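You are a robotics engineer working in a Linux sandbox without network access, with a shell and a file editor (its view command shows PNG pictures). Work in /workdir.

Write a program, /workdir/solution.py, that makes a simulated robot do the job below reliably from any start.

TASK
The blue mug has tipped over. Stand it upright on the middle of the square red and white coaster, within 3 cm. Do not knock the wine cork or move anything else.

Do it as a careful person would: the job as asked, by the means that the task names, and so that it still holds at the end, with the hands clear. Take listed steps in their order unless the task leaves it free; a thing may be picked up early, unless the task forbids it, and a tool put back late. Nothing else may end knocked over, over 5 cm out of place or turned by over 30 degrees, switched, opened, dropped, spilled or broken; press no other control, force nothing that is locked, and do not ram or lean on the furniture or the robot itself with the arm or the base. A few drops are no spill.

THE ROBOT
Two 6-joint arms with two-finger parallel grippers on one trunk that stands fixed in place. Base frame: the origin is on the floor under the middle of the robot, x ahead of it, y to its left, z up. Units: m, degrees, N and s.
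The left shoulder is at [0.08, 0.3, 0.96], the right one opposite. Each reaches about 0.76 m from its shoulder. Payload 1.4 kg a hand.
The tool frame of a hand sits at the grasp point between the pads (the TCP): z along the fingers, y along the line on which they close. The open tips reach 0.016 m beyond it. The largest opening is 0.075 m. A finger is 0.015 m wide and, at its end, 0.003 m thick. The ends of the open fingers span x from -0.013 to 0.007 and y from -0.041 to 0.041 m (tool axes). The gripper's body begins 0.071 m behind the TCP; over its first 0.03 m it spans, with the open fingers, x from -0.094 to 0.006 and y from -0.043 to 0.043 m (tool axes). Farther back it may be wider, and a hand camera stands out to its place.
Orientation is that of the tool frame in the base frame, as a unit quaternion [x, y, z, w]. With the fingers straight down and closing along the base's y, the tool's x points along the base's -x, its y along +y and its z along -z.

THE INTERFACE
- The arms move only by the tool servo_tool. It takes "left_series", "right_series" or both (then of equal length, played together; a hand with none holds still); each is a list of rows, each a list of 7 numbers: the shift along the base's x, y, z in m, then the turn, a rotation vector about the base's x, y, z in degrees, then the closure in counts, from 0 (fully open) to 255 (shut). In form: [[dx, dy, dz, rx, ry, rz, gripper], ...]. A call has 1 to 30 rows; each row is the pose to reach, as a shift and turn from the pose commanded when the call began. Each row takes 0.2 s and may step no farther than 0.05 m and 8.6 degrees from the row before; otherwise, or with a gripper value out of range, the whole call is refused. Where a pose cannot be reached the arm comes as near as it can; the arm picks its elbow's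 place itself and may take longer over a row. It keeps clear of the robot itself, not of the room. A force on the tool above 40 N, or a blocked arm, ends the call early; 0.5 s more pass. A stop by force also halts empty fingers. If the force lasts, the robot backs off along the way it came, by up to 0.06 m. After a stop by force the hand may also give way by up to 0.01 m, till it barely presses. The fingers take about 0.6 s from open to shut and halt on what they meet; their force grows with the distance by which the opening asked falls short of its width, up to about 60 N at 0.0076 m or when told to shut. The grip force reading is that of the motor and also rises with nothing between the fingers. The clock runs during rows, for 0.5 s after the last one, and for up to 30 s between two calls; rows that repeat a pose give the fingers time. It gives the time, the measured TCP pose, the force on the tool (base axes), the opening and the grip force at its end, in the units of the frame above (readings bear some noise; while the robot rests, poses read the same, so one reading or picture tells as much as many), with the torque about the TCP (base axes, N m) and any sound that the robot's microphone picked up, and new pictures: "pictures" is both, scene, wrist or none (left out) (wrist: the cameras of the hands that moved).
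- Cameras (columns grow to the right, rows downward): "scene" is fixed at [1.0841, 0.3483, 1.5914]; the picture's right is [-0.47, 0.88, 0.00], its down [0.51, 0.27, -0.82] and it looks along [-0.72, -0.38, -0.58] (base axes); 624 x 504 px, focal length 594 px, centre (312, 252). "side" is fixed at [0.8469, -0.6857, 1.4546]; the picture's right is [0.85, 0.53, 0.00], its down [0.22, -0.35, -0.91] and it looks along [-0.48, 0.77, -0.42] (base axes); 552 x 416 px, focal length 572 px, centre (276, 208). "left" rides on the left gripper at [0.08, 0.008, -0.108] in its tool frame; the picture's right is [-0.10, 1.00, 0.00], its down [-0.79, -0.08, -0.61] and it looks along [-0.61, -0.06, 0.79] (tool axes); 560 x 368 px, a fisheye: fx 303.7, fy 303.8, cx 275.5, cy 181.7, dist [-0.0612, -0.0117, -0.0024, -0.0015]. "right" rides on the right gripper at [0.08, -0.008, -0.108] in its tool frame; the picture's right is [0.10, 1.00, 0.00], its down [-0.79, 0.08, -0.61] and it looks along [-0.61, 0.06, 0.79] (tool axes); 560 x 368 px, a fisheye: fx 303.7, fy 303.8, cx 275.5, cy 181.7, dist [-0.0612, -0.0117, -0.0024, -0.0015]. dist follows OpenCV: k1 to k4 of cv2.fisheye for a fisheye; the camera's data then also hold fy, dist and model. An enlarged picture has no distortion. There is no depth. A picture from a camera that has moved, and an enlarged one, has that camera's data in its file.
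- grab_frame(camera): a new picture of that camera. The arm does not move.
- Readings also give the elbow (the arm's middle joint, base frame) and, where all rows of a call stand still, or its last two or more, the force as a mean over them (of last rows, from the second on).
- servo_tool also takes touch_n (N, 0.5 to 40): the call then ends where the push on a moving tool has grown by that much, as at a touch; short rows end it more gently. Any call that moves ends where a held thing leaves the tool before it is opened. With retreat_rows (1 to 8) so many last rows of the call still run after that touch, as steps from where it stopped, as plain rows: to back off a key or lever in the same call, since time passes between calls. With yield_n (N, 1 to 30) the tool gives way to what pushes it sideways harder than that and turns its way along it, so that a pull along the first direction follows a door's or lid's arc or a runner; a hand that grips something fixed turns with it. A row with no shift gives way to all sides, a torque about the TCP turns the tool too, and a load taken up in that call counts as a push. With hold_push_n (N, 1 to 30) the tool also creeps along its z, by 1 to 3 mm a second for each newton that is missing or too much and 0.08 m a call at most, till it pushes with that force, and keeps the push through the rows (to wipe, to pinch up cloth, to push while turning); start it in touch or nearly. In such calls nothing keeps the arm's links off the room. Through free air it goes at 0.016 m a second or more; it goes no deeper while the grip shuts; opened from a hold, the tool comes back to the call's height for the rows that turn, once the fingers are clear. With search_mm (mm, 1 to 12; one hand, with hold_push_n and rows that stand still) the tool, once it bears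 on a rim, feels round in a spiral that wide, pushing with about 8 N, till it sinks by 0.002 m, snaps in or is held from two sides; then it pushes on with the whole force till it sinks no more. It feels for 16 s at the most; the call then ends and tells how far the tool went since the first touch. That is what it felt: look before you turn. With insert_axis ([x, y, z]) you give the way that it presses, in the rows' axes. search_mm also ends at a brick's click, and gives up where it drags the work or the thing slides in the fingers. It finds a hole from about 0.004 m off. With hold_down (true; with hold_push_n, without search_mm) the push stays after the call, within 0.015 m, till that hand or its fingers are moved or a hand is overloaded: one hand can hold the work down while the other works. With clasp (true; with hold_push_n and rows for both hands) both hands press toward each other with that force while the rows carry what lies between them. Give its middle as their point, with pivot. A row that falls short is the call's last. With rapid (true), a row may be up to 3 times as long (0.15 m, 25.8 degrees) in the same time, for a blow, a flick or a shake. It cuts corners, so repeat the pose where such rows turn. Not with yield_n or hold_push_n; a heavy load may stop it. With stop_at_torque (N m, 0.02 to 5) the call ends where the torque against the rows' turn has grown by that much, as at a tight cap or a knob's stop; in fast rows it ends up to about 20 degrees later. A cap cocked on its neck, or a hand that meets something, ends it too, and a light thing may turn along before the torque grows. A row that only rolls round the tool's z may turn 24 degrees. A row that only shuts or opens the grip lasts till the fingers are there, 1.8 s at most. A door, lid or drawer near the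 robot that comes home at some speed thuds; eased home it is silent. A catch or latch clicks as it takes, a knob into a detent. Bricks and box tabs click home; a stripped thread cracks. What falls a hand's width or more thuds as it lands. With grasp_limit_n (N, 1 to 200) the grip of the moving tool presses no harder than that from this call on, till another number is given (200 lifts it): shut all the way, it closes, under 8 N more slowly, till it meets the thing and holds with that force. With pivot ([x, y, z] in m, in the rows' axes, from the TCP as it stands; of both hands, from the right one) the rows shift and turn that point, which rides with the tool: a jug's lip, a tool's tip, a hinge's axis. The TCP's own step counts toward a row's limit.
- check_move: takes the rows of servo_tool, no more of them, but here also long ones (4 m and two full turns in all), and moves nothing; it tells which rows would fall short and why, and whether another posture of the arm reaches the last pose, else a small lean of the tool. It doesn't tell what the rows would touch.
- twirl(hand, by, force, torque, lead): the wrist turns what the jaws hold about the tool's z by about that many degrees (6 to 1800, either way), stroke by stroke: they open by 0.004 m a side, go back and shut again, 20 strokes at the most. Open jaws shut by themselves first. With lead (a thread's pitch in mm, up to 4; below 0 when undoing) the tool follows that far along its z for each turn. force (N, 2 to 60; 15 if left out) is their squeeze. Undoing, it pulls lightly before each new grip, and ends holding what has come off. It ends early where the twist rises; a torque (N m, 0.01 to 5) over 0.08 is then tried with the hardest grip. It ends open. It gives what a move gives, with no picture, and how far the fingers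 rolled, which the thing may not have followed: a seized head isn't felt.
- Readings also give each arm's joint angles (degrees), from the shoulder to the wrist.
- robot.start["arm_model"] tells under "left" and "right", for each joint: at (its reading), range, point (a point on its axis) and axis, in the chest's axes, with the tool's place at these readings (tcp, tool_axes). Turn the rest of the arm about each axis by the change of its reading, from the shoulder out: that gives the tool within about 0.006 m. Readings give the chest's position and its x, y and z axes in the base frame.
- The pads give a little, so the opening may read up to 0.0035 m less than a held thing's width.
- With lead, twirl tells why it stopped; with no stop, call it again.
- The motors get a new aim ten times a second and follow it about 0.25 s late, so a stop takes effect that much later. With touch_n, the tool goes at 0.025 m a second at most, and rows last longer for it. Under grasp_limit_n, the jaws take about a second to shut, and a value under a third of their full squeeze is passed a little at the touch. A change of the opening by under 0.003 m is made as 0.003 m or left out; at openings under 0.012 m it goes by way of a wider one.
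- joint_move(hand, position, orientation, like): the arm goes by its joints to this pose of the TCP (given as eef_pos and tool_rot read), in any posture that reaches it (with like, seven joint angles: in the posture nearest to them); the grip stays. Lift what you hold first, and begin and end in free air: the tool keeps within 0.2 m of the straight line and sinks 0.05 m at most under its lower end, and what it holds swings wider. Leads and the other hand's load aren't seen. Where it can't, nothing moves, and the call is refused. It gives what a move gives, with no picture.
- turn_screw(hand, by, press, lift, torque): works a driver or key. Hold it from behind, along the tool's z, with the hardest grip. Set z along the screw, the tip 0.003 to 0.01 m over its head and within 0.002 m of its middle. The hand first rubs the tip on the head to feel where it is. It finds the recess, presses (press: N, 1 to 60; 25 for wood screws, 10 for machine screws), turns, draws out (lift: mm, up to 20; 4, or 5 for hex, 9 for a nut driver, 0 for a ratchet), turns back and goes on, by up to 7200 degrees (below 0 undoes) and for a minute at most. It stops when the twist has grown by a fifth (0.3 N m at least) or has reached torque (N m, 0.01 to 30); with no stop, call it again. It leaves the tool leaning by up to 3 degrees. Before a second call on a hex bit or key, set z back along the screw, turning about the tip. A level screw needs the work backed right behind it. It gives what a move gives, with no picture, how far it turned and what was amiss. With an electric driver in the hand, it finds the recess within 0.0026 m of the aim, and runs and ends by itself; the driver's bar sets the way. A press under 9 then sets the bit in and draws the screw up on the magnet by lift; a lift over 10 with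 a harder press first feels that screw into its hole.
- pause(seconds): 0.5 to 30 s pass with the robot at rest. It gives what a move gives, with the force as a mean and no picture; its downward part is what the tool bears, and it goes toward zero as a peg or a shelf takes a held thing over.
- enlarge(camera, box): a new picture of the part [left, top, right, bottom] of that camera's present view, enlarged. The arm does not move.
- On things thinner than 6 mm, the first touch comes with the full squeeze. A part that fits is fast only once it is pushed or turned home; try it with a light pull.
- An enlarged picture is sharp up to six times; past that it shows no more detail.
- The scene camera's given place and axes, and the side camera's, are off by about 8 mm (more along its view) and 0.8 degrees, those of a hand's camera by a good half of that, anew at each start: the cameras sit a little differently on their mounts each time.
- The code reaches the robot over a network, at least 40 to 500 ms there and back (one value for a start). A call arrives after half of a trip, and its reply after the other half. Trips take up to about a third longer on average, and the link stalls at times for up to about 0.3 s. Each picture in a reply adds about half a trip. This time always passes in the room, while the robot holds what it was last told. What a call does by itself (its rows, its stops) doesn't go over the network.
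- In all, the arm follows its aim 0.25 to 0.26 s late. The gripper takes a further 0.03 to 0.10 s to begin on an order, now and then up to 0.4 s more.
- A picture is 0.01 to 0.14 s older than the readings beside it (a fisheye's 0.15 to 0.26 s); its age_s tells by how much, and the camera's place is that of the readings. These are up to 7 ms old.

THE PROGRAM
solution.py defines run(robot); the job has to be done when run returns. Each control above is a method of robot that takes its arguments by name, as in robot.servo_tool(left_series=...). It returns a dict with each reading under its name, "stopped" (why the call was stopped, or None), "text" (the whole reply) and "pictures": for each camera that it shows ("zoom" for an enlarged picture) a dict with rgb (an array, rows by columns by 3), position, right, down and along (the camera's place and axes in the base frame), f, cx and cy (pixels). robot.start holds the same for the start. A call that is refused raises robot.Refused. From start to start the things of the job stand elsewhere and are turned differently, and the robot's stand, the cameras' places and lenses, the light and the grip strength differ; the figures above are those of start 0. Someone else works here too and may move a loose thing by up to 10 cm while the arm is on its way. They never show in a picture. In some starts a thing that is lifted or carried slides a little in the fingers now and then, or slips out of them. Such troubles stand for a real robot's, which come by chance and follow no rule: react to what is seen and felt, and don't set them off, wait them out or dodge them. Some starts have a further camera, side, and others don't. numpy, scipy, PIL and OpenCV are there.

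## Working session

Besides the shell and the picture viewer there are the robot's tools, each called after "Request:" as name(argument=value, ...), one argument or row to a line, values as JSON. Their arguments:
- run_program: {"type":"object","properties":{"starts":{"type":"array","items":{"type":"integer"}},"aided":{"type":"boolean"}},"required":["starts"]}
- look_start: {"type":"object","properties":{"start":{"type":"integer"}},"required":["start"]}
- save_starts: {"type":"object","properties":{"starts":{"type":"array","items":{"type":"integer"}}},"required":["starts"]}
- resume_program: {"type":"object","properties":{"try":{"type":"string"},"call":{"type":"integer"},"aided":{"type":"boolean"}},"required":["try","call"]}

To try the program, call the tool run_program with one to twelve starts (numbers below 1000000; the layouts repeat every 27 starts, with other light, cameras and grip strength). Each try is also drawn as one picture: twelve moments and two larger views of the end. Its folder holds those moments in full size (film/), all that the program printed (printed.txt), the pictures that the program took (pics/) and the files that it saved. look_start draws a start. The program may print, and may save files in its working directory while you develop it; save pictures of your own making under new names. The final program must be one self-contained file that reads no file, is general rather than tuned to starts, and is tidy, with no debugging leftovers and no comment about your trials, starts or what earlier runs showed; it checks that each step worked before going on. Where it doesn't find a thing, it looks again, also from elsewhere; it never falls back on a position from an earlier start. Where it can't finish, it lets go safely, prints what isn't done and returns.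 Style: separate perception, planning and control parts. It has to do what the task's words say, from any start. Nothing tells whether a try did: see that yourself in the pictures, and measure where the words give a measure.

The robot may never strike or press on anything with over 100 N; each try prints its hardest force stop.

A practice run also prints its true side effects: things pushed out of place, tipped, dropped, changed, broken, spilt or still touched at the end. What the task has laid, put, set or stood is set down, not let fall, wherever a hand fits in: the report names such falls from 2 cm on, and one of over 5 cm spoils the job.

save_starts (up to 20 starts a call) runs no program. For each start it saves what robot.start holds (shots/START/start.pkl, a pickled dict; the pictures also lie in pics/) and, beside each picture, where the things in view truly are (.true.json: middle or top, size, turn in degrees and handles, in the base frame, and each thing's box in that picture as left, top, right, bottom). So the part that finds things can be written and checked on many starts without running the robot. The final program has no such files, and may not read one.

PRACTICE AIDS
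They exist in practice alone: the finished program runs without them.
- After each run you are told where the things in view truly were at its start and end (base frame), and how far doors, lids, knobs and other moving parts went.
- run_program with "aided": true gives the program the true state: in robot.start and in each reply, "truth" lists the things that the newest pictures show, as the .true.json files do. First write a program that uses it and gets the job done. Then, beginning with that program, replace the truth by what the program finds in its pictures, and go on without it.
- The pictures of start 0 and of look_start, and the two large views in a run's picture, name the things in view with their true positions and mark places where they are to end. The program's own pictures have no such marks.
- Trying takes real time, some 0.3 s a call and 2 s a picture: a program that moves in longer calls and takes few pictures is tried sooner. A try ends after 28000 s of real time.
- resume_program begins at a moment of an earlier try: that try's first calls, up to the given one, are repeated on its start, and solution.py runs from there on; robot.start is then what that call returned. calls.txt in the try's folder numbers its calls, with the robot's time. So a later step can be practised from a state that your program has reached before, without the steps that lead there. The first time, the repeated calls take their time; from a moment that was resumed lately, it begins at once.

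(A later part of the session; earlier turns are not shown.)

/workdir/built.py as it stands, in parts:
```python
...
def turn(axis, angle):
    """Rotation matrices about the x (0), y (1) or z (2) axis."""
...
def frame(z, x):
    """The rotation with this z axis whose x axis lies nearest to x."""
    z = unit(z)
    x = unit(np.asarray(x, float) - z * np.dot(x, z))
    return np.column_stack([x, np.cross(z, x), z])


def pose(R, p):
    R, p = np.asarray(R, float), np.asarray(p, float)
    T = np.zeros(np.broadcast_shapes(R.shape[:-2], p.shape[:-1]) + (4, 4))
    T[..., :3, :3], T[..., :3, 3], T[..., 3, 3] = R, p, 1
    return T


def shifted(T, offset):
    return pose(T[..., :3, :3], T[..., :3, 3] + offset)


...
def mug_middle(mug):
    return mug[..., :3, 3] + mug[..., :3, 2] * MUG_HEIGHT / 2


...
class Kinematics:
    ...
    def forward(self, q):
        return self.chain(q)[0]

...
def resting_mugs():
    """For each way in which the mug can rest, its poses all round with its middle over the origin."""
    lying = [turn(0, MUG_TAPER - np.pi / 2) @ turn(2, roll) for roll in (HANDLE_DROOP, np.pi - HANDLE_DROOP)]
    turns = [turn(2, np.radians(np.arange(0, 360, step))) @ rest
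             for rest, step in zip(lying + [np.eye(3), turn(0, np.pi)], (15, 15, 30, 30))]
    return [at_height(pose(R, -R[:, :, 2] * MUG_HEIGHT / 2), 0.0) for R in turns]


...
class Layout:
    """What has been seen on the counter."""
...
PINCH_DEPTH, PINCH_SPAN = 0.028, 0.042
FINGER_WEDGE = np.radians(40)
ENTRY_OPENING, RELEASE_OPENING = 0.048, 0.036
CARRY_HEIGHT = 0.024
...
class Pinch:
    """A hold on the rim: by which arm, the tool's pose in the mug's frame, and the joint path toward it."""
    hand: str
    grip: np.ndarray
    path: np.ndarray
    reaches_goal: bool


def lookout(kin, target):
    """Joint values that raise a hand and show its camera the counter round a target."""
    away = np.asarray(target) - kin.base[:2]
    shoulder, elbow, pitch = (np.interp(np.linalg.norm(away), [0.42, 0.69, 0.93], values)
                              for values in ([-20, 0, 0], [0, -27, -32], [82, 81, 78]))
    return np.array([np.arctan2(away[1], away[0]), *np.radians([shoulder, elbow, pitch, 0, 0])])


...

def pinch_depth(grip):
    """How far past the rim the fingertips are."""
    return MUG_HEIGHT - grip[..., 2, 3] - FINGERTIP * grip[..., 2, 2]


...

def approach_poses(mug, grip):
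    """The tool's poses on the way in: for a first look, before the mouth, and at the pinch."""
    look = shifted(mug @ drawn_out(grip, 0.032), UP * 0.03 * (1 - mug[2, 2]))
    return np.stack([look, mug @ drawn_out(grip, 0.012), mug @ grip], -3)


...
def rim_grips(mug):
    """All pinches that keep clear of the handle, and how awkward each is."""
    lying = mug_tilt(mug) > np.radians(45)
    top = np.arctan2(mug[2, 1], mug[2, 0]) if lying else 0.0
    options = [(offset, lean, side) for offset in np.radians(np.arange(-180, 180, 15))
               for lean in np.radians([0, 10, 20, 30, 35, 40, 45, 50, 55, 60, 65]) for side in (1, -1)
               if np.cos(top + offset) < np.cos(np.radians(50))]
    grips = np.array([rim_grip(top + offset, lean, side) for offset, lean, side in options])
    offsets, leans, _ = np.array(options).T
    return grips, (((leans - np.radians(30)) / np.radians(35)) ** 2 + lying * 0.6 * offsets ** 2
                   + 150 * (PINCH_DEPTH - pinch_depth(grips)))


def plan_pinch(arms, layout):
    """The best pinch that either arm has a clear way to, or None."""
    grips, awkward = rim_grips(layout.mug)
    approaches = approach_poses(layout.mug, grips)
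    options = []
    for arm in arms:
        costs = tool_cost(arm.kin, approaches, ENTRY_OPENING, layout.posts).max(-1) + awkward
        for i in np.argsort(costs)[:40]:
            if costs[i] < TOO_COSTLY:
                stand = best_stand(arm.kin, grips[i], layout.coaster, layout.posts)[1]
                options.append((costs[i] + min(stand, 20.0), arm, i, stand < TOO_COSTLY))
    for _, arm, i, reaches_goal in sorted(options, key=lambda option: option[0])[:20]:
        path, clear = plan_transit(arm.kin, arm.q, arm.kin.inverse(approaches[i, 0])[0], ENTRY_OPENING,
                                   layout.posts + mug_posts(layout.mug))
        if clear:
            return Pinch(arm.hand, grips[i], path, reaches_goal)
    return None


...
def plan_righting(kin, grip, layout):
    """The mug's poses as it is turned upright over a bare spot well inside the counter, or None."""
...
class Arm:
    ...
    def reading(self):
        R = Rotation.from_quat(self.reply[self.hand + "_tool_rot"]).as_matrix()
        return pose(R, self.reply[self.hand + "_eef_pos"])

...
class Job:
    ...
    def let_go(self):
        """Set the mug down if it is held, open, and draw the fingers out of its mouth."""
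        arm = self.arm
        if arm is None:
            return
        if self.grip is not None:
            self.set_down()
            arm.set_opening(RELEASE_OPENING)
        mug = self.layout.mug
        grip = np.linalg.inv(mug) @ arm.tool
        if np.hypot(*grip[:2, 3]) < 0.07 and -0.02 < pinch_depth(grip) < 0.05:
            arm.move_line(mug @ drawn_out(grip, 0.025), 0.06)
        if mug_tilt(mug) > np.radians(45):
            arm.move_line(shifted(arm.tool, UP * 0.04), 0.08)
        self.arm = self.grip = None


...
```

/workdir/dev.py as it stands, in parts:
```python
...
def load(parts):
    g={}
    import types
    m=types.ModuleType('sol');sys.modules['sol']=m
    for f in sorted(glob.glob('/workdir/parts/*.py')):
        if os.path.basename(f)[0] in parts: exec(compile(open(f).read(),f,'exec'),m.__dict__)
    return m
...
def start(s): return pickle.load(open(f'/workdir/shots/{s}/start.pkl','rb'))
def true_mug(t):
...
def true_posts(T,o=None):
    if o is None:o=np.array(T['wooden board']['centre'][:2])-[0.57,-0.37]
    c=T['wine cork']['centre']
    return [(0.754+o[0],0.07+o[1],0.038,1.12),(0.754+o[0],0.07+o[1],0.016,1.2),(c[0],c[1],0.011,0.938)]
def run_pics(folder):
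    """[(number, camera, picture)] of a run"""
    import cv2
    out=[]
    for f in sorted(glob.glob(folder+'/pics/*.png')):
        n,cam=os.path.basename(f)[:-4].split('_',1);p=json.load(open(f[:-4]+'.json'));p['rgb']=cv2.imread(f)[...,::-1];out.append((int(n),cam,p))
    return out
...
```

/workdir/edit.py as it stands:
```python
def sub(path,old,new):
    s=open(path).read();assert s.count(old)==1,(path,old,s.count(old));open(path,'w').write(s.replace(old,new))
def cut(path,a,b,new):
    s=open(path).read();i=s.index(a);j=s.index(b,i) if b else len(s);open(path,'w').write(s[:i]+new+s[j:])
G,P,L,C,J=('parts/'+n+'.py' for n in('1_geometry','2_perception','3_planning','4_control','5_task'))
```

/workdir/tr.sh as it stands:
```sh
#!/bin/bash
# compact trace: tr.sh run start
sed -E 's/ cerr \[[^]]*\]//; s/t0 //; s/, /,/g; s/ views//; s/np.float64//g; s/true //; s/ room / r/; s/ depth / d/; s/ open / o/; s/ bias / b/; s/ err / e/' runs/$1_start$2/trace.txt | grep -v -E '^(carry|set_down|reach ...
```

Request:
run_program(
  starts=[65,66,67,68,69,70,71,72,73,74,75,76],
  aided=true,
)

```text
start 65: the program ran to its end; ended at 127 s after 127 calls; force stops 0; side effects: none; picture: runs/028_start65/film.png
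truly, at the start (base frame, m): mug middle [0.56, -0.087, 0.931], turned -11.0 degrees; coaster middle [0.538, -0.011, 0.901], turned 16.0 degrees; wine cork middle [0.546, 0.297, 0.919], turned 15.0 degrees; lemon middle [0.512, -0.31, 0.95], turned -112.0 degrees; wooden board middle [0.52, -0.37, 0.911], turned -90.0 degrees; lime middle [0.527, -0.45, 0.945], turned -62.0 degrees; serving drawer middle [0.576, -0.185, 0.761], slid to 0.0 (shut 0.0, open 0.4); wooden spoon middle [0.652, 0.35, 0.908], turned 92.0 degrees; bar drawer middle [0.576, 0.5, 0.762], slid to 0.0 (shut 0.0, open 0.4)
truly, at the end (base frame, m): mug middle [0.558, -0.01, 0.949], turned 23.0 degrees; coaster middle [0.54, -0.01, 0.901], turned 15.0 degrees; wine cork middle [0.546, 0.297, 0.919], turned 15.0 degrees; lemon middle [0.512, -0.31, 0.95], turned -112.0 degrees; wooden board middle [0.52, -0.37, 0.911], turned -90.0 degrees; lime middle [0.527, -0.45, 0.945], turned -62.0 degrees; red wine bottle middle [0.704, 0.07, 1.049], turned -102.0 degrees
truly, parts that move: serving drawer slides from 0 (shut) to 400 (open) mm: 0 at the start, 0 to 0 on the way, 0 at the end; bar drawer slides from 0 (shut) to 400 (open) mm: 0 at the start, 0 to 0 on the way, 0 at the end; corkscrew worm turns from 0 (shut) to 90 (open) degrees: -0 at the start, -0 to -0 on the way, -0 at the end; corkscrew lever turns from 0 (shut) to 130 (open) degrees: 0 at the start, 0 to 0 on the way, 0 at the end
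   slack at call 50 row 5 of 9 tilt 87
   convey failed t0 #54 true [540, -102] h0 tilt0
The mug stands on the middle of the coaster.
RESULT axis [1, -7] worst 18 tilt 0 surveys 3

start 66: the program ran to its end; ended at 225 s after 134 calls; force stops 0; side effects: none; picture: runs/028_start66/film.png
truly, at the start (base frame, m): mug middle [0.668, -0.043, 0.931], turned -8.0 degrees; coaster middle [0.506, 0.069, 0.901], turned -5.0 degrees; wine cork middle [0.594, 0.31, 0.919], turned 94.0 degrees; wooden board middle [0.62, -0.32, 0.911], turned -90.0 degrees; lemon middle [0.612, -0.26, 0.95], turned -112.0 degrees; lime middle [0.627, -0.4, 0.945], turned -62.0 degrees; serving drawer middle [0.676, -0.135, 0.761], slid to 0.0 (shut 0.0, open 0.4); wooden spoon middle [0.752, 0.4, 0.908], turned 92.0 degrees; bar drawer middle [0.676, 0.55, 0.762], slid to 0.0 (shut 0.0, open 0.4)
truly, at the end (base frame, m): mug middle [0.737, -0.062, 0.931], turned 76.0 degrees; coaster middle [0.506, 0.069, 0.901], turned -5.0 degrees; wine cork middle [0.594, 0.31, 0.919], turned 94.0 degrees
truly, parts that move: serving drawer slides from 0 (shut) to 400 (open) mm: 0 at the start, 0 to 0 on the way, 0 at the end; bar drawer slides from 0 (shut) to 400 (open) mm: 0 at the start, 0 to 0 on the way, 0 at the end; corkscrew worm turns from 0 (shut) to 90 (open) degrees: -0 at the start, -0 to -0 on the way, -0 at the end; corkscrew lever turns from 0 (shut) to 130 (open) degrees: 0 at the start, 0 to 0 on the way, 0 at the end
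   slack at call 56 row 4 of 8 tilt 90
   convey failed t0 #60 true [687, -67] h1 tilt89
Not done: the mug does not stand upright.
RESULT axis [181, -136] worst 226 tilt 89 surveys 13

start 67: the program ran to its end; ended at 243 s after 138 calls; force stops 0; side effects: none; picture: runs/028_start67/film.png
truly, at the start (base frame, m): mug middle [0.618, -0.093, 0.931], turned -8.0 degrees; coaster middle [0.619, 0.064, 0.901], turned 78.0 degrees; wine cork middle [0.6, 0.277, 0.919], turned -15.0 degrees; lemon middle [0.562, -0.31, 0.95], turned -112.0 degrees; wooden board middle [0.57, -0.37, 0.911], turned -90.0 degrees; lime middle [0.577, -0.45, 0.945], turned -62.0 degrees; serving drawer middle [0.626, -0.185, 0.761], slid to 0.0 (shut 0.0, open 0.4); bar drawer middle [0.626, 0.5, 0.762], slid to 0.0 (shut 0.0, open 0.4); wooden spoon middle [0.702, 0.35, 0.908], turned 92.0 degrees
truly, at the end (base frame, m): mug middle [0.653, -0.119, 0.931], turned 49.0 degrees; coaster middle [0.619, 0.064, 0.901], turned 78.0 degrees; wine cork middle [0.6, 0.277, 0.919], turned -15.0 degrees
truly, parts that move: serving drawer slides from 0 (shut) to 400 (open) mm: 0 at the start, 0 to 0 on the way, 0 at the end; bar drawer slides from 0 (shut) to 400 (open) mm: 0 at the start, 0 to 0 on the way, 0 at the end; corkscrew worm turns from 0 (shut) to 90 (open) degrees: -0 at the start, -0 to -0 on the way, -0 at the end; corkscrew lever turns from 0 (shut) to 130 (open) degrees: 0 at the start, 0 to 0 on the way, 0 at the end
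   slack at call 60 row 3 of 8 tilt 57
   convey failed t0 #64 true [606, -101] h1 tilt89
Not done: the mug does not stand upright.
RESULT axis [-13, -165] worst 165 tilt 89 surveys 13

start 68: the program ran to its end; ended at 161 s after 124 calls; force stops 0; side effects: none; picture: runs/028_start68/film.png
truly, at the start (base frame, m): mug middle [0.568, -0.093, 0.931], turned -8.0 degrees; coaster middle [0.439, 0.07, 0.901], turned 29.0 degrees; wine cork middle [0.531, 0.196, 0.919], turned 118.0 degrees; lemon middle [0.512, -0.31, 0.95], turned -112.0 degrees; wooden board middle [0.52, -0.37, 0.911], turned -90.0 degrees; lime middle [0.527, -0.45, 0.945], turned -62.0 degrees; serving drawer middle [0.576, -0.185, 0.761], slid to 0.0 (shut 0.0, open 0.4); wooden spoon middle [0.652, 0.35, 0.908], turned 92.0 degrees; bar drawer middle [0.576, 0.5, 0.762], slid to 0.0 (shut 0.0, open 0.4)
truly, at the end (base frame, m): mug middle [0.45, 0.077, 0.949], turned 45.0 degrees; coaster middle [0.439, 0.07, 0.901], turned 29.0 degrees; wine cork middle [0.531, 0.196, 0.919], turned 118.0 degrees; lemon middle [0.512, -0.31, 0.95], turned -112.0 degrees; wooden board middle [0.52, -0.37, 0.911], turned -90.0 degrees; lime middle [0.527, -0.45, 0.945], turned -62.0 degrees
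truly, parts that move: serving drawer slides from 0 (shut) to 400 (open) mm: 0 at the start, 0 to 0 on the way, 0 at the end; bar drawer slides from 0 (shut) to 400 (open) mm: 0 at the start, 0 to 0 on the way, 0 at the end; corkscrew worm turns from 0 (shut) to 90 (open) degrees: -0 at the start, -0 to -0 on the way, -0 at the end; corkscrew lever turns from 0 (shut) to 130 (open) degrees: 0 at the start, 0 to 0 on the way, 0 at the end
   slack at call 51 row 3 of 9 tilt 87
   convey failed t0 #55 true [564, -95] h0 tilt0
The mug stands on the middle of the coaster.
RESULT axis [-2, -6] worst 13 tilt 0 surveys 3

start 69: the program ran to its end; ended at 144 s after 136 calls; force stops 0; side effects: none; picture: runs/028_start69/film.png
truly, at the start (base frame, m): mug middle [0.618, -0.093, 0.931], turned -8.0 degrees; coaster middle [0.458, 0.062, 0.901], turned 93.0 degrees; wine cork middle [0.621, 0.199, 0.919], turned -87.0 degrees; lemon middle [0.562, -0.31, 0.95], turned -112.0 degrees; wooden board middle [0.57, -0.37, 0.911], turned -90.0 degrees; lime middle [0.577, -0.45, 0.945], turned -62.0 degrees; serving drawer middle [0.626, -0.185, 0.761], slid to 0.0 (shut 0.0, open 0.4); bar drawer middle [0.626, 0.5, 0.762], slid to 0.0 (shut 0.0, open 0.4); wooden spoon middle [0.702, 0.35, 0.908], turned 92.0 degrees
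truly, at the end (base frame, m): mug middle [0.465, 0.05, 0.949], turned -56.0 degrees; coaster middle [0.458, 0.062, 0.901], turned 93.0 degrees; wine cork middle [0.621, 0.199, 0.919], turned -87.0 degrees; lemon middle [0.562, -0.31, 0.95], turned -112.0 degrees; wooden board middle [0.57, -0.37, 0.911], turned -90.0 degrees
truly, parts that move: serving drawer slides from 0 (shut) to 400 (open) mm: 0 at the start, 0 to 0 on the way, 0 at the end; bar drawer slides from 0 (shut) to 400 (open) mm: 0 at the start, 0 to 0 on the way, 0 at the end; corkscrew worm turns from 0 (shut) to 90 (open) degrees: -0 at the start, -0 to -0 on the way, -0 at the end; corkscrew lever turns from 0 (shut) to 130 (open) degrees: 0 at the start, 0 to 0 on the way, 0 at the end
   slack at call 51 row 4 of 8 tilt 89
   convey failed t0 #55 true [592, -45] h1 tilt89
The mug stands on the middle of the coaster.
RESULT axis [-4, 4] worst 14 tilt 0 surveys 3

start 70: the program ran to its end; ended at 134 s after 156 calls; force stops 0; side effects: none; picture: runs/028_start70/film.png
truly, at the start (base frame, m): mug middle [0.618, -0.093, 0.931], turned -8.0 degrees; coaster middle [0.474, 0.376, 0.901], turned 35.0 degrees; wine cork middle [0.6, 0.38, 0.919], turned 153.0 degrees; lemon middle [0.562, -0.31, 0.95], turned -112.0 degrees; wooden board middle [0.57, -0.37, 0.911], turned -90.0 degrees; lime middle [0.577, -0.45, 0.945], turned -62.0 degrees; serving drawer middle [0.626, -0.185, 0.761], slid to 0.0 (shut 0.0, open 0.4); bar drawer middle [0.626, 0.5, 0.762], slid to 0.0 (shut 0.0, open 0.4); wooden spoon middle [0.702, 0.35, 0.908], turned 92.0 degrees
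truly, at the end (base frame, m): mug middle [0.484, 0.383, 0.949], turned 60.0 degrees; coaster middle [0.474, 0.376, 0.901], turned 35.0 degrees; wine cork middle [0.6, 0.38, 0.919], turned 153.0 degrees; lemon middle [0.562, -0.31, 0.95], turned -112.0 degrees
truly, parts that move: serving drawer slides from 0 (shut) to 400 (open) mm: 0 at the start, 0 to 0 on the way, 0 at the end; bar drawer slides from 0 (shut) to 400 (open) mm: 0 at the start, 0 to 0 on the way, 0 at the end; corkscrew worm turns from 0 (shut) to 90 (open) degrees: -0 at the start, -0 to -0 on the way, -0 at the end; corkscrew lever turns from 0 (shut) to 130 (open) degrees: 0 at the start, 0 to 0 on the way, 0 at the end
   slack at call 56 row 1 of 5 tilt 70
   convey failed t0 #60 true [605, -36] h0 tilt0
The mug stands on the middle of the coaster.
RESULT axis [0, -9] worst 12 tilt 0 surveys 3

start 71: the program ran to its end; ended at 189 s after 152 calls; force stops 0; side effects: none; picture: runs/028_start71/film.png
truly, at the start (base frame, m): mug middle [0.618, -0.093, 0.931], turned -8.0 degrees; coaster middle [0.486, 0.069, 0.901], turned 172.0 degrees; wine cork middle [0.453, 0.171, 0.919], turned -167.0 degrees; lemon middle [0.562, -0.31, 0.95], turned -112.0 degrees; wooden board middle [0.57, -0.37, 0.911], turned -90.0 degrees; lime middle [0.577, -0.45, 0.945], turned -62.0 degrees; serving drawer middle [0.626, -0.185, 0.761], slid to 0.0 (shut 0.0, open 0.4); bar drawer middle [0.626, 0.5, 0.762], slid to 0.0 (shut 0.0, open 0.4); wooden spoon middle [0.702, 0.35, 0.908], turned 92.0 degrees
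truly, at the end (base frame, m): mug middle [0.497, 0.058, 0.949], turned -47.0 degrees; coaster middle [0.486, 0.069, 0.901], turned 172.0 degrees; wine cork middle [0.453, 0.171, 0.919], turned -167.0 degrees; lemon middle [0.562, -0.31, 0.95], turned -112.0 degrees; wooden board middle [0.57, -0.37, 0.911], turned -90.0 degrees
truly, parts that move: serving drawer slides from 0 (shut) to 400 (open) mm: 0 at the start, 0 to 0 on the way, 0 at the end; bar drawer slides from 0 (shut) to 400 (open) mm: 0 at the start, 0 to 0 on the way, 0 at the end; corkscrew worm turns from 0 (shut) to 90 (open) degrees: -0 at the start, -0 to -0 on the way, -0 at the end; corkscrew lever turns from 0 (shut) to 130 (open) degrees: 0 at the start, 0 to 0 on the way, 0 at the end
   slack at call 57 row 1 of 5 tilt 87
   convey failed t0 #61 true [599, -65] h1 tilt89
The mug stands on the middle of the coaster.
RESULT axis [-2, 3] worst 16 tilt 0 surveys 3

start 72: the program ran to its end; ended at 133 s after 143 calls; force stops 0; side effects: none; picture: runs/028_start72/film.png
truly, at the start (base frame, m): mug middle [0.618, -0.043, 0.931], turned -8.0 degrees; coaster middle [0.536, 0.123, 0.901], turned -148.0 degrees; wine cork middle [0.556, 0.412, 0.919], turned -87.0 degrees; lemon middle [0.562, -0.26, 0.95], turned -112.0 degrees; wooden board middle [0.57, -0.32, 0.911], turned -90.0 degrees; lime middle [0.577, -0.4, 0.945], turned -62.0 degrees; serving drawer middle [0.626, -0.135, 0.761], slid to 0.0 (shut 0.0, open 0.4); wooden spoon middle [0.702, 0.4, 0.908], turned 92.0 degrees; bar drawer middle [0.626, 0.55, 0.762], slid to 0.0 (shut 0.0, open 0.4)
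truly, at the end (base frame, m): mug middle [0.55, 0.124, 0.949], turned 12.0 degrees; coaster middle [0.536, 0.123, 0.901], turned -148.0 degrees; wine cork middle [0.556, 0.412, 0.919], turned -87.0 degrees; lemon middle [0.562, -0.26, 0.95], turned -112.0 degrees; wooden board middle [0.57, -0.32, 0.911], turned -90.0 degrees; lime middle [0.577, -0.4, 0.945], turned -62.0 degrees
truly, parts that move: serving drawer slides from 0 (shut) to 400 (open) mm: 0 at the start, 0 to 0 on the way, 0 at the end; bar drawer slides from 0 (shut) to 400 (open) mm: 0 at the start, 0 to 0 on the way, 0 at the end; corkscrew worm turns from 0 (shut) to 90 (open) degrees: -0 at the start, -0 to -0 on the way, -0 at the end; corkscrew lever turns from 0 (shut) to 130 (open) degrees: 0 at the start, 0 to 0 on the way, 0 at the end
   slack at call 52 row 3 of 9 tilt 89
   convey failed t0 #66 true [522, 28] h10 tilt10
The mug stands on the middle of the coaster.
RESULT axis [-5, -3] worst 14 tilt 0 surveys 3

start 73: the program ran to its end; ended at 210 s after 146 calls; force stops 0; side effects: none; picture: runs/028_start73/film.png
truly, at the start (base frame, m): mug middle [0.618, -0.143, 0.931], turned -8.0 degrees; coaster middle [0.468, 0.1, 0.901], turned 150.0 degrees; wine cork middle [0.442, 0.2, 0.919], turned -37.0 degrees; lemon middle [0.562, -0.36, 0.95], turned -112.0 degrees; wooden board middle [0.57, -0.42, 0.911], turned -90.0 degrees; lime middle [0.577, -0.5, 0.945], turned -62.0 degrees; serving drawer middle [0.626, -0.236, 0.761], slid to 0.0 (shut 0.0, open 0.4); bar drawer middle [0.626, 0.45, 0.762], slid to 0.0 (shut 0.0, open 0.4); wooden spoon middle [0.702, 0.3, 0.908], turned 92.0 degrees
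truly, at the end (base frame, m): mug middle [0.685, -0.138, 0.931], turned 46.0 degrees; coaster middle [0.468, 0.1, 0.901], turned 150.0 degrees; wine cork middle [0.442, 0.2, 0.919], turned -37.0 degrees
truly, parts that move: serving drawer slides from 0 (shut) to 400 (open) mm: 0 at the start, 0 to 0 on the way, 0 at the end; bar drawer slides from 0 (shut) to 400 (open) mm: 0 at the start, 0 to 0 on the way, 0 at the end; corkscrew worm turns from 0 (shut) to 90 (open) degrees: -0 at the start, -0 to -0 on the way, -0 at the end; corkscrew lever turns from 0 (shut) to 130 (open) degrees: 0 at the start, 0 to 0 on the way, 0 at the end
   slack at call 68 row 1 of 6 tilt 69
   convey failed t0 #72 true [639, -118] h1 tilt89
Not done: the mug does not stand upright.
RESULT axis [171, -218] worst 277 tilt 89 surveys 13

start 74: the program ran to its end; ended at 165 s after 190 calls; force stops 0; side effects: none; picture: runs/028_start74/film.png
truly, at the start (base frame, m): mug middle [0.618, -0.143, 0.931], turned -8.0 degrees; coaster middle [0.564, 0.029, 0.901], turned -32.0 degrees; wine cork middle [0.643, 0.169, 0.919], turned 152.0 degrees; lemon middle [0.562, -0.36, 0.95], turned -112.0 degrees; wooden board middle [0.57, -0.42, 0.911], turned -90.0 degrees; lime middle [0.577, -0.5, 0.945], turned -62.0 degrees; serving drawer middle [0.626, -0.236, 0.761], slid to 0.0 (shut 0.0, open 0.4); bar drawer middle [0.626, 0.45, 0.762], slid to 0.0 (shut 0.0, open 0.4); wooden spoon middle [0.702, 0.3, 0.908], turned 92.0 degrees
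truly, at the end (base frame, m): mug middle [0.578, 0.033, 0.949], turned 27.0 degrees; coaster middle [0.564, 0.029, 0.901], turned -32.0 degrees; wine cork middle [0.643, 0.169, 0.919], turned 152.0 degrees; lemon middle [0.562, -0.36, 0.95], turned -112.0 degrees; wooden board middle [0.57, -0.42, 0.911], turned -90.0 degrees
truly, parts that move: serving drawer slides from 0 (shut) to 400 (open) mm: 0 at the start, 0 to 0 on the way, 0 at the end; bar drawer slides from 0 (shut) to 400 (open) mm: 0 at the start, 0 to 0 on the way, 0 at the end; corkscrew worm turns from 0 (shut) to 90 (open) degrees: -0 at the start, -0 to -0 on the way, -0 at the end; corkscrew lever turns from 0 (shut) to 130 (open) degrees: 0 at the start, 0 to 0 on the way, 0 at the end
   slack at call 66 row 0 of 5 tilt 67
   convey failed t0 #70 true [602, -93] h0 tilt0
   pick_up failed t0 #110 true [594, -107] h0 tilt10
The mug stands on the middle of the coaster.
RESULT axis [-3, -5] worst 15 tilt 0 surveys 4

start 75: the program ran to its end; ended at 146 s after 131 calls; force stops 0; side effects: none; picture: runs/028_start75/film.png
truly, at the start (base frame, m): mug middle [0.618, -0.143, 0.931], turned -8.0 degrees; coaster middle [0.5, 0.09, 0.901], turned 35.0 degrees; wine cork middle [0.474, 0.259, 0.919], turned -36.0 degrees; lemon middle [0.562, -0.36, 0.95], turned -112.0 degrees; wooden board middle [0.57, -0.42, 0.911], turned -90.0 degrees; lime middle [0.577, -0.5, 0.945], turned -62.0 degrees; serving drawer middle [0.626, -0.236, 0.761], slid to 0.0 (shut 0.0, open 0.4); bar drawer middle [0.626, 0.45, 0.762], slid to 0.0 (shut 0.0, open 0.4); wooden spoon middle [0.702, 0.3, 0.908], turned 92.0 degrees
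truly, at the end (base frame, m): mug middle [0.518, 0.097, 0.949], turned 28.0 degrees; coaster middle [0.5, 0.09, 0.901], turned 35.0 degrees; wine cork middle [0.474, 0.259, 0.919], turned -36.0 degrees; lemon middle [0.562, -0.36, 0.95], turned -112.0 degrees
truly, parts that move: serving drawer slides from 0 (shut) to 400 (open) mm: 0 at the start, 0 to 0 on the way, 0 at the end; bar drawer slides from 0 (shut) to 400 (open) mm: 0 at the start, 0 to 0 on the way, 0 at the end; corkscrew worm turns from 0 (shut) to 90 (open) degrees: -0 at the start, -0 to -0 on the way, -0 at the end; corkscrew lever turns from 0 (shut) to 130 (open) degrees: 0 at the start, 0 to 0 on the way, 0 at the end
   slack at call 61 row 2 of 6 tilt 69
   convey failed t0 #65 true [596, -48] h0 tilt0
The mug stands on the middle of the coaster.
RESULT axis [1, -2] worst 19 tilt 0 surveys 3

start 76: the program ran to its end; ended at 143 s after 138 calls; force stops 0; side effects: none; picture: runs/028_start76/film.png
truly, at the start (base frame, m): mug middle [0.618, -0.043, 0.931], turned -8.0 degrees; coaster middle [0.45, 0.139, 0.901], turned 5.0 degrees; wine cork middle [0.559, 0.268, 0.919], turned -143.0 degrees; lemon middle [0.562, -0.26, 0.95], turned -112.0 degrees; wooden board middle [0.57, -0.32, 0.911], turned -90.0 degrees; lime middle [0.577, -0.4, 0.945], turned -62.0 degrees; serving drawer middle [0.626, -0.135, 0.761], slid to 0.0 (shut 0.0, open 0.4); wooden spoon middle [0.702, 0.4, 0.908], turned 92.0 degrees; bar drawer middle [0.626, 0.55, 0.762], slid to 0.0 (shut 0.0, open 0.4)
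truly, at the end (base frame, m): mug middle [0.463, 0.146, 0.949], turned 33.0 degrees; coaster middle [0.45, 0.139, 0.901], turned 5.0 degrees; wine cork middle [0.559, 0.268, 0.919], turned -143.0 degrees; lemon middle [0.562, -0.26, 0.95], turned -112.0 degrees; wooden board middle [0.57, -0.32, 0.911], turned -90.0 degrees
truly, parts that move: serving drawer slides from 0 (shut) to 400 (open) mm: 0 at the start, 0 to 0 on the way, 0 at the end; bar drawer slides from 0 (shut) to 400 (open) mm: 0 at the start, 0 to 0 on the way, 0 at the end; corkscrew worm turns from 0 (shut) to 90 (open) degrees: -0 at the start, -0 to -0 on the way, -0 at the end; corkscrew lever turns from 0 (shut) to 130 (open) degrees: 0 at the start, 0 to 0 on the way, 0 at the end
   slack at call 61 row 1 of 7 tilt 58
   convey failed t0 #65 true [589, -32] h0 tilt0
The mug stands on the middle of the coaster.
RESULT axis [-3, -3] worst 15 tilt 0 surveys 3
```

```bash
cd /workdir && python3 - <<'E'
from dev import *
import cv2
S=load('012');rows=[]
for s in(66,67,73):
    f=f'runs/028_start{s}';log=pickle.load(open(f+'/log.pkl','rb'));T=log[-1][4];M=true_mug(T['mug'])
    print(s,'middle',S.mug_middle(M).round(3),'bearing',np.degrees(np.arctan2(M[1,2],M[0,2])).round(),'handle',M[:3,0].round(2),'bottle',true_posts(log[0][4])[0])
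    P=run_pics(f);i=[k for k in range(len(P)-3) if [p[1] for p in P[k:k+4]]==['scene','side','left','right'] and P[k][0]>0][1]
    rows.append(np.hstack([cv2.resize(p['rgb'][...,::-1],(480,360)) for n,c,p in P[i:i+4]]))
cv2.imwrite('v/a.png',np.vstack(rows))
E
for s in 66 67 73; do ./tr.sh 028 $s | sed -n '7,18p' | cut -c1-150; grep -n -B1 -A0 grab runs/028_start$s/calls.txt | sed -n '60,80p' | tr '\n' ' '| cut -c1-10; done
```

```text
66 middle [ 0.733 -0.078  0.94 ] bearing -14.0 handle [ 0.22  0.87 -0.45] bottle (np.float64(0.804), np.float64(0.12), 0.038, 1.12)
67 middle [ 0.642 -0.132  0.939] bearing -41.0 handle [ 0.59  0.67 -0.45] bottle (np.float64(0.754), np.float64(0.07), 0.038, 1.12)
73 middle [ 0.673 -0.15   0.94 ] bearing -44.0 handle [ 0.62  0.64 -0.45] bottle (np.float64(0.754), np.float64(0.020000000000000018), 0.038, 1.12)
sight True #37 [644,-88] h1 tilt89 e[7,3,0] [1,0,1] b[-9,-2,11,0,-1,1] o47.9/0N r55/123
track #45 [645,-89] h0 tilt89 e[8,2,1] [1,-1,2] b[-7,-3,9,1,-1,1] o7.7/59N r53/123 d28
track #50 [644,-89] h11 tilt90 e[8,3,0] [1,-1,1] b[-6,-4,8,0,-1,0] o7.7/59N r52/124 d29
track #55 [644,-89] h26 tilt90 e[8,2,0] [1,0,1] b[-5,-5,8,0,-1,0] o7.7/59N r51/124 d29
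track None #60 [687,-67] h1 tilt89 e[-74,39,27] [-111,3,-88] b[-5,-5,8,0,-1,0] o0.0/46N r71/102 d29
convey False #60 [687,-67] h1 tilt89 e[-74,39,27] [-111,3,-88] b[-5,-5,8,0,-1,0] o0.0/46N r71/102 d29
let_go None t74 #62 [687,-67] h1 tilt89 e[-74,39,27] [-111,3,-88]
survey True #68 [687,-67] h1 tilt89 e[8,1,-1] [0,0,0]
    steady ['scene','side','left','right'] corks [[600,312]] [594,310] bottles [[8,0]]
pinch None
survey True #74 [687,-67] h1 tilt89 e[5,-2,-1] [0,0,1]
    steady ['scene','side','left','right'] corks [[600,308]] [594,310] bottles [[4,-4]]
67:67 82.0
sight True #36 [594,-138] h1 tilt89 e[-1,2,-2] [0,0,0] b[7,8,-13,2,1,0] o48.0/0N r72/123
track #44 [602,-139] h2 tilt88 e[-1,2,-1] [1,0,2] b[7,7,-16,2,1,-2] o9.1/50N r69/119 d32
track #49 [599,-137] h13 tilt87 e[-1,1,-1] [0,-1,2] b[8,6,-16,2,1,-2] o9.1/50N r69/119 d33
track #54 [599,-137] h28 tilt87 e[-1,1,-1] [1,-1,2] b[8,6,-16,2,1,-2] o9.1/50N r69/119 d33
track #59 [569,-86] h24 tilt57 e[-1,1,0] [0,0,-4] b[5,7,-10,1,1,-2] o9.1/50N r85/103 d32
track None #64 [606,-101] h1 tilt89 e[-67,86,40] [-119,-32,-51] b[5,7,-10,1,1,-2] o0.0/44N r119/126 d32
convey False #64 [606,-101] h1 tilt89 e[-67,86,40] [-119,-32,-51] b[5,7,-10,1,1,-2] o0.0/44N r119/126 d32
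let_go None t85 #67 [606,-101] h1 tilt89 e[-67,86,40] [-119,-32,-51]
survey True #72 [606,-101] h1 tilt89 e[1,1,-2] [0,1,0]
    steady ['scene','side','left','right'] corks [[596,276]] [600,277] bottles [[-2,-2]]
pinch None
survey True #78 [606,-101] h1 tilt89 e[2,1,-2] [0,0,0]
-- 68-68 8
sight True #38 [594,-188] h1 tilt89 e[5,-3,-1] [0,0,0] b[13,7,-22,1,2,-1] o48.1/0N r43/123
sight True #44 [593,-187] h1 tilt89 e[5,-3,-1] [0,-1,0] b[14,9,-22,1,2,-1] o48.1/0N r52/123
track #52 [593,-185] h2 tilt88 e[4,-3,-1] [1,0,0] b[14,8,-24,1,2,-1] o8.1/37N r52/122 d28
track #57 [589,-184] h8 tilt87 e[5,-3,-1] [0,0,1] b[13,8,-26,0,2,-2] o8.1/37N r52/123 d29
track #62 [590,-184] h28 tilt87 e[4,-3,-1] [0,0,1] b[13,7,-25,1,2,-2] o8.1/38N r52/122 d29
track #67 [573,-115] h26 tilt68 e[5,-5,0] [0,0,2] b[7,7,-21,-1,3,-3] o8.1/37N r60/85 d28
track None #72 [639,-118] h1 tilt89 e[-86,73,36] [-126,-7,-49] b[7,7,-21,-1,3,-3] o0.0/42N r81/86 d28
convey False #72 [639,-118] h1 tilt89 e[-86,73,36] [-126,-7,-49] b[7,7,-21,-1,3,-3] o0.0/42N r81/86 d28
let_go None t67 #74 [639,-118] h1 tilt89 e[-86,73,36] [-126,-7,-49]
survey True #80 [639,-118] h1 tilt89 e[5,-5,-1] [0,0,0]
    steady ['scene','side','left','right'] corks [[444,196]] [442,200] bottles [[2,-8]]
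pinch None
65:65 60.1
```

View /workdir/v/a.png

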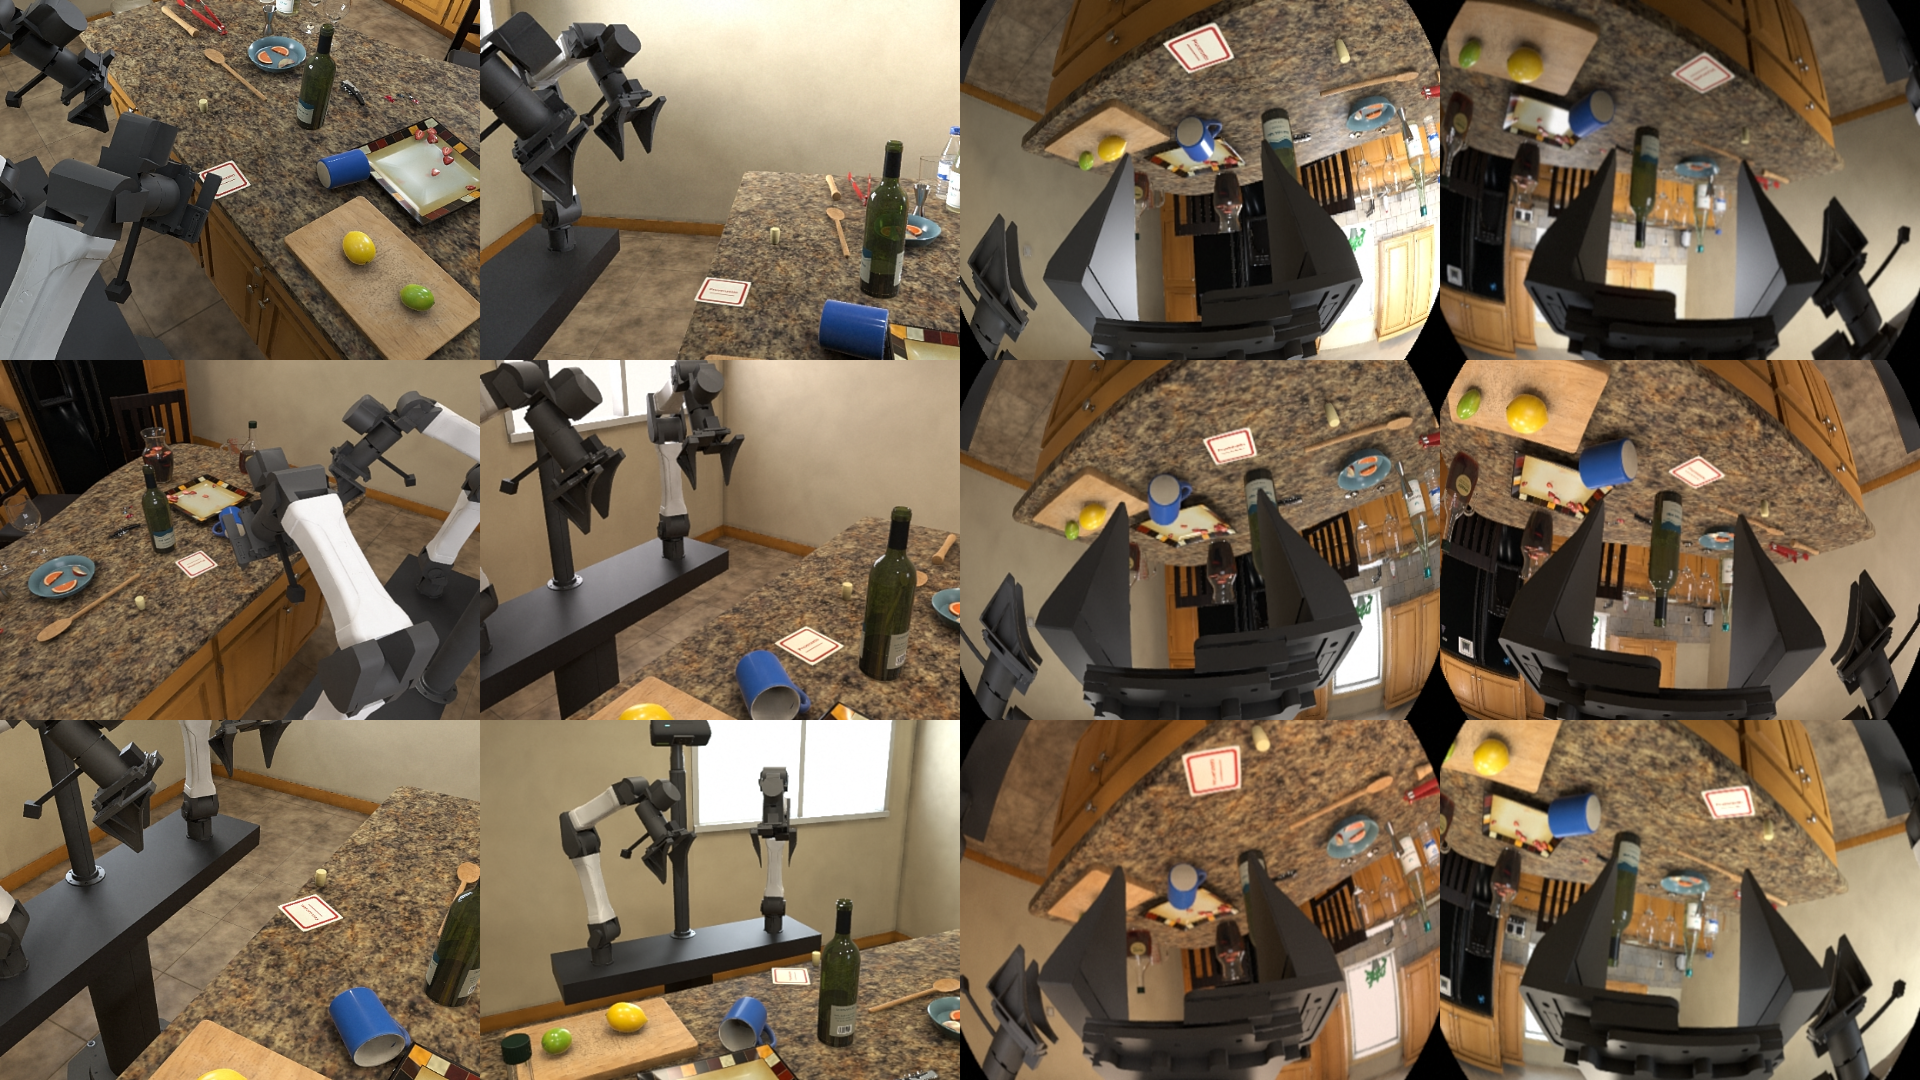

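```bash
cd /workdir && cp -r parts parts_v2 && python3 - <<'E'
from edit import *
sub(L,'''FINGER_WEDGE = np.radians(40)
''','''HANDLE_PINCH, HANDLE_LIP = np.array([0.053, -0.008, 0.0815]), 0.012
FINGER_WEDGE = np.radians(40)
''')
sub(L,'''"""A hold on the rim: by which arm,''','''"""A hold on the mug: by which arm,''')
cut(L,'def pinch_depth(grip):','def approach_poses','''def handle_grip(lean, side, mouthward):
    """The tool's pose in the mug's frame for a pinch on the handle's upper arm, from one side of the loop.

    One finger goes through the loop; the fingers' straight edges face the mug's body.
    """
    R = turn(0, -side * mouthward) @ turn(2, side * lean) @ frame([0, -side, 0], [-1, 0, 0])
    return pose(R, HANDLE_PINCH * [1, side, 1] - FINGERTIP * R[:, 2])


def lip(grip):
    """Normal and distance of the plane that the fingertips have to pass: the mouth, or the loop's side."""
    on_handle = np.abs(grip[..., 2, 1]) > 0.7
    sideways = np.multiply.outer(np.sign(grip[..., 1, 2]), [0, -1, 0])
    return np.where(on_handle[..., None], sideways, UP), np.where(on_handle, HANDLE_LIP, MUG_HEIGHT)


def pinch_depth(grip):
    """How far past the lip the fingertips are."""
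    normal, distance = lip(grip)
    return distance - np.sum(normal * (grip[..., :3, 3] + FINGERTIP * grip[..., :3, 2]), -1)


def drawn_out(grip, clearance):
    """The grip moved back along the finger's wedge until the tips are this clear of the lip."""
    back = grip[..., :3, :3] @ [-np.sin(FINGER_WEDGE / 2), 0, -np.cos(FINGER_WEDGE / 2)]
    length = (pinch_depth(grip) + clearance) / np.maximum(np.sum(back * lip(grip)[0], -1), 0.5)
    return shifted(grip, back * length[..., None])


''')
sub(L,'for a first look, before the mouth, and','for a first look, before the lip, and')
sub(L,'''def plan_pinch(arms, layout):
    """The best pinch that either arm has a clear way to, or None."""
    grips, awkward = rim_grips(layout.mug)
''','''def handle_grips():
    """The pinches on the handle, and how awkward each is: more so than any roomy one on the rim."""
    options = list(product(np.radians([0, 10]), (1, -1), np.radians([-15, 0, 15])))
    return np.array([handle_grip(*option) for option in options]), 30 + 8 * np.array(options)[:, 2] ** 2


def plan_pinch(arms, layout):
    """The best pinch that either arm has a clear way to, or None."""
    grips, awkward = map(np.concatenate, zip(rim_grips(layout.mug), handle_grips()))
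''')
sub(L,'"""All pinches that keep clear of the handle,','"""The pinches on the rim that keep clear of the handle,')
sub(J,'np.hypot(*grip[:2, 3]) < 0.07','np.hypot(*grip[:2, 3]) < 0.085')
E
cat > t_x.py <<'E'
from dev import *
from multiprocessing import Pool
S=load('01234')
class Rb:start=start(11)
arms=[S.Arm(Rb,h) for h in S.HANDS]
for a in arms:
    q=S.lookout(a.kin,(.57,-.05));T=a.kin.forward(q);a.reply=dict(a.reply,**{a.hand+'_eef_pos':T[:3,3],a.hand+'_tool_rot':S.Rotation.from_matrix(T[:3,:3]).as_quat()})
print(np.degrees([arms[0].kin.low,arms[0].kin.high]).round())
for o in [(0,1,0),(.17,1,0),(0,1,.26),(.17,-1,.26)]:g=S.handle_grip(*o);print(o,g[:3].round(3).tolist(),S.pinch_depth(g),S.drawn_out(g,.012)[:3,3])
rest=S.resting_mugs()
def job(a):
    x,y=a;out=[]
    for fam in (0,1):
        s=''
        for M in rest[fam][9:]:
            M=S.shifted(M,[x,y,0]);L=S.Layout(M,np.array([.52,.12]),[(.56,.3,.011,.938)],[(.77,.07,.038,1.12),(.77,.07,.016,1.2)],[(.56,-.31,.04,.98)],np.ones((160,265),np.float32))
            p=S.plan_pinch(arms,L)
            if p is None:s+='.';continue
            h=abs(p.grip[2,1])>.7;k=arms[S.HANDS.index(p.hand)].kin
            s+=('-' if not h else p.hand[0].upper() if S.plan_righting(k,p.grip,L) is not None else p.hand[0])
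        out.append(s)
    return x,y,out
print('mouth bearing',[int(round(np.degrees(np.arctan2(M[1,2],M[0,2])))) for M in rest[0][9:]],rest[0][18][:3,0],rest[1][18][:3,0])
with Pool(2) as p:
    for r in p.map(job,[(x,y) for x in(.5,.58,.66,.73) for y in(-.17,-.08,.02)]):print(*r)
E
OMP_NUM_THREADS=1 python3 t_x.py
```

```text
[[-173.  -88.  -88.  -88.  -88. -118.]
 [ 148.  118.   85.   88.   88.  118.]]
(0, 1, 0) [[-1.0, 0.0, 0.0, 0.053], [0.0, 0.0, -1.0, 0.008], [0.0, -1.0, 0.0, 0.082]] 0.02 [0.0646 0.04   0.0815]
(0.17, 1, 0) [[-0.986, 0.0, 0.169, 0.05], [-0.169, 0.0, -0.986, 0.008], [0.0, -1.0, 0.0, 0.082]] 0.02 [0.0561 0.0398 0.0815]
(0, 1, 0.26) [[-1.0, 0.0, 0.0, 0.053], [0.0, -0.257, -0.966, 0.007], [0.0, -0.966, 0.257, 0.077]] 0.02 [0.0651 0.0395 0.0689]
(0.17, -1, 0.26) [[-0.986, 0.0, 0.169, 0.05], [0.163, -0.257, 0.952, -0.007], [0.043, 0.966, 0.253, 0.077]] 0.02 [ 0.0563 -0.0392  0.0689]
mouth bearing [-135, -120, -105, -90, -75, -60, -45, -30, -15, 0, 15, 30, 45, 60, 75] [ 0.007  -0.8988 -0.4383] [ 0.007   0.8988 -0.4383]
0.5 -0.17 ['----.......----', '----.......----']
0.5 -0.08 ['-------.R.-----', '-------...-----']
0.5 0.02 ['--------...----', '--------...----']
0.58 -0.17 ['--..........---', '--..........---']
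0.58 -0.08 ['------......---', '------......---']
0.58 0.02 ['-------....----', '-------....----']
0.66 -0.17 ['...---........-', '...---........-']
0.66 -0.08 ['------.......--', '------.......--']
0.66 0.02 ['------.......--', '------.......--']
0.73 -0.17 ['.---...........', '.---...........']
0.73 -0.08 ['----...........', '----...........']
0.73 0.02 ['-----..........', '-----..........']
```

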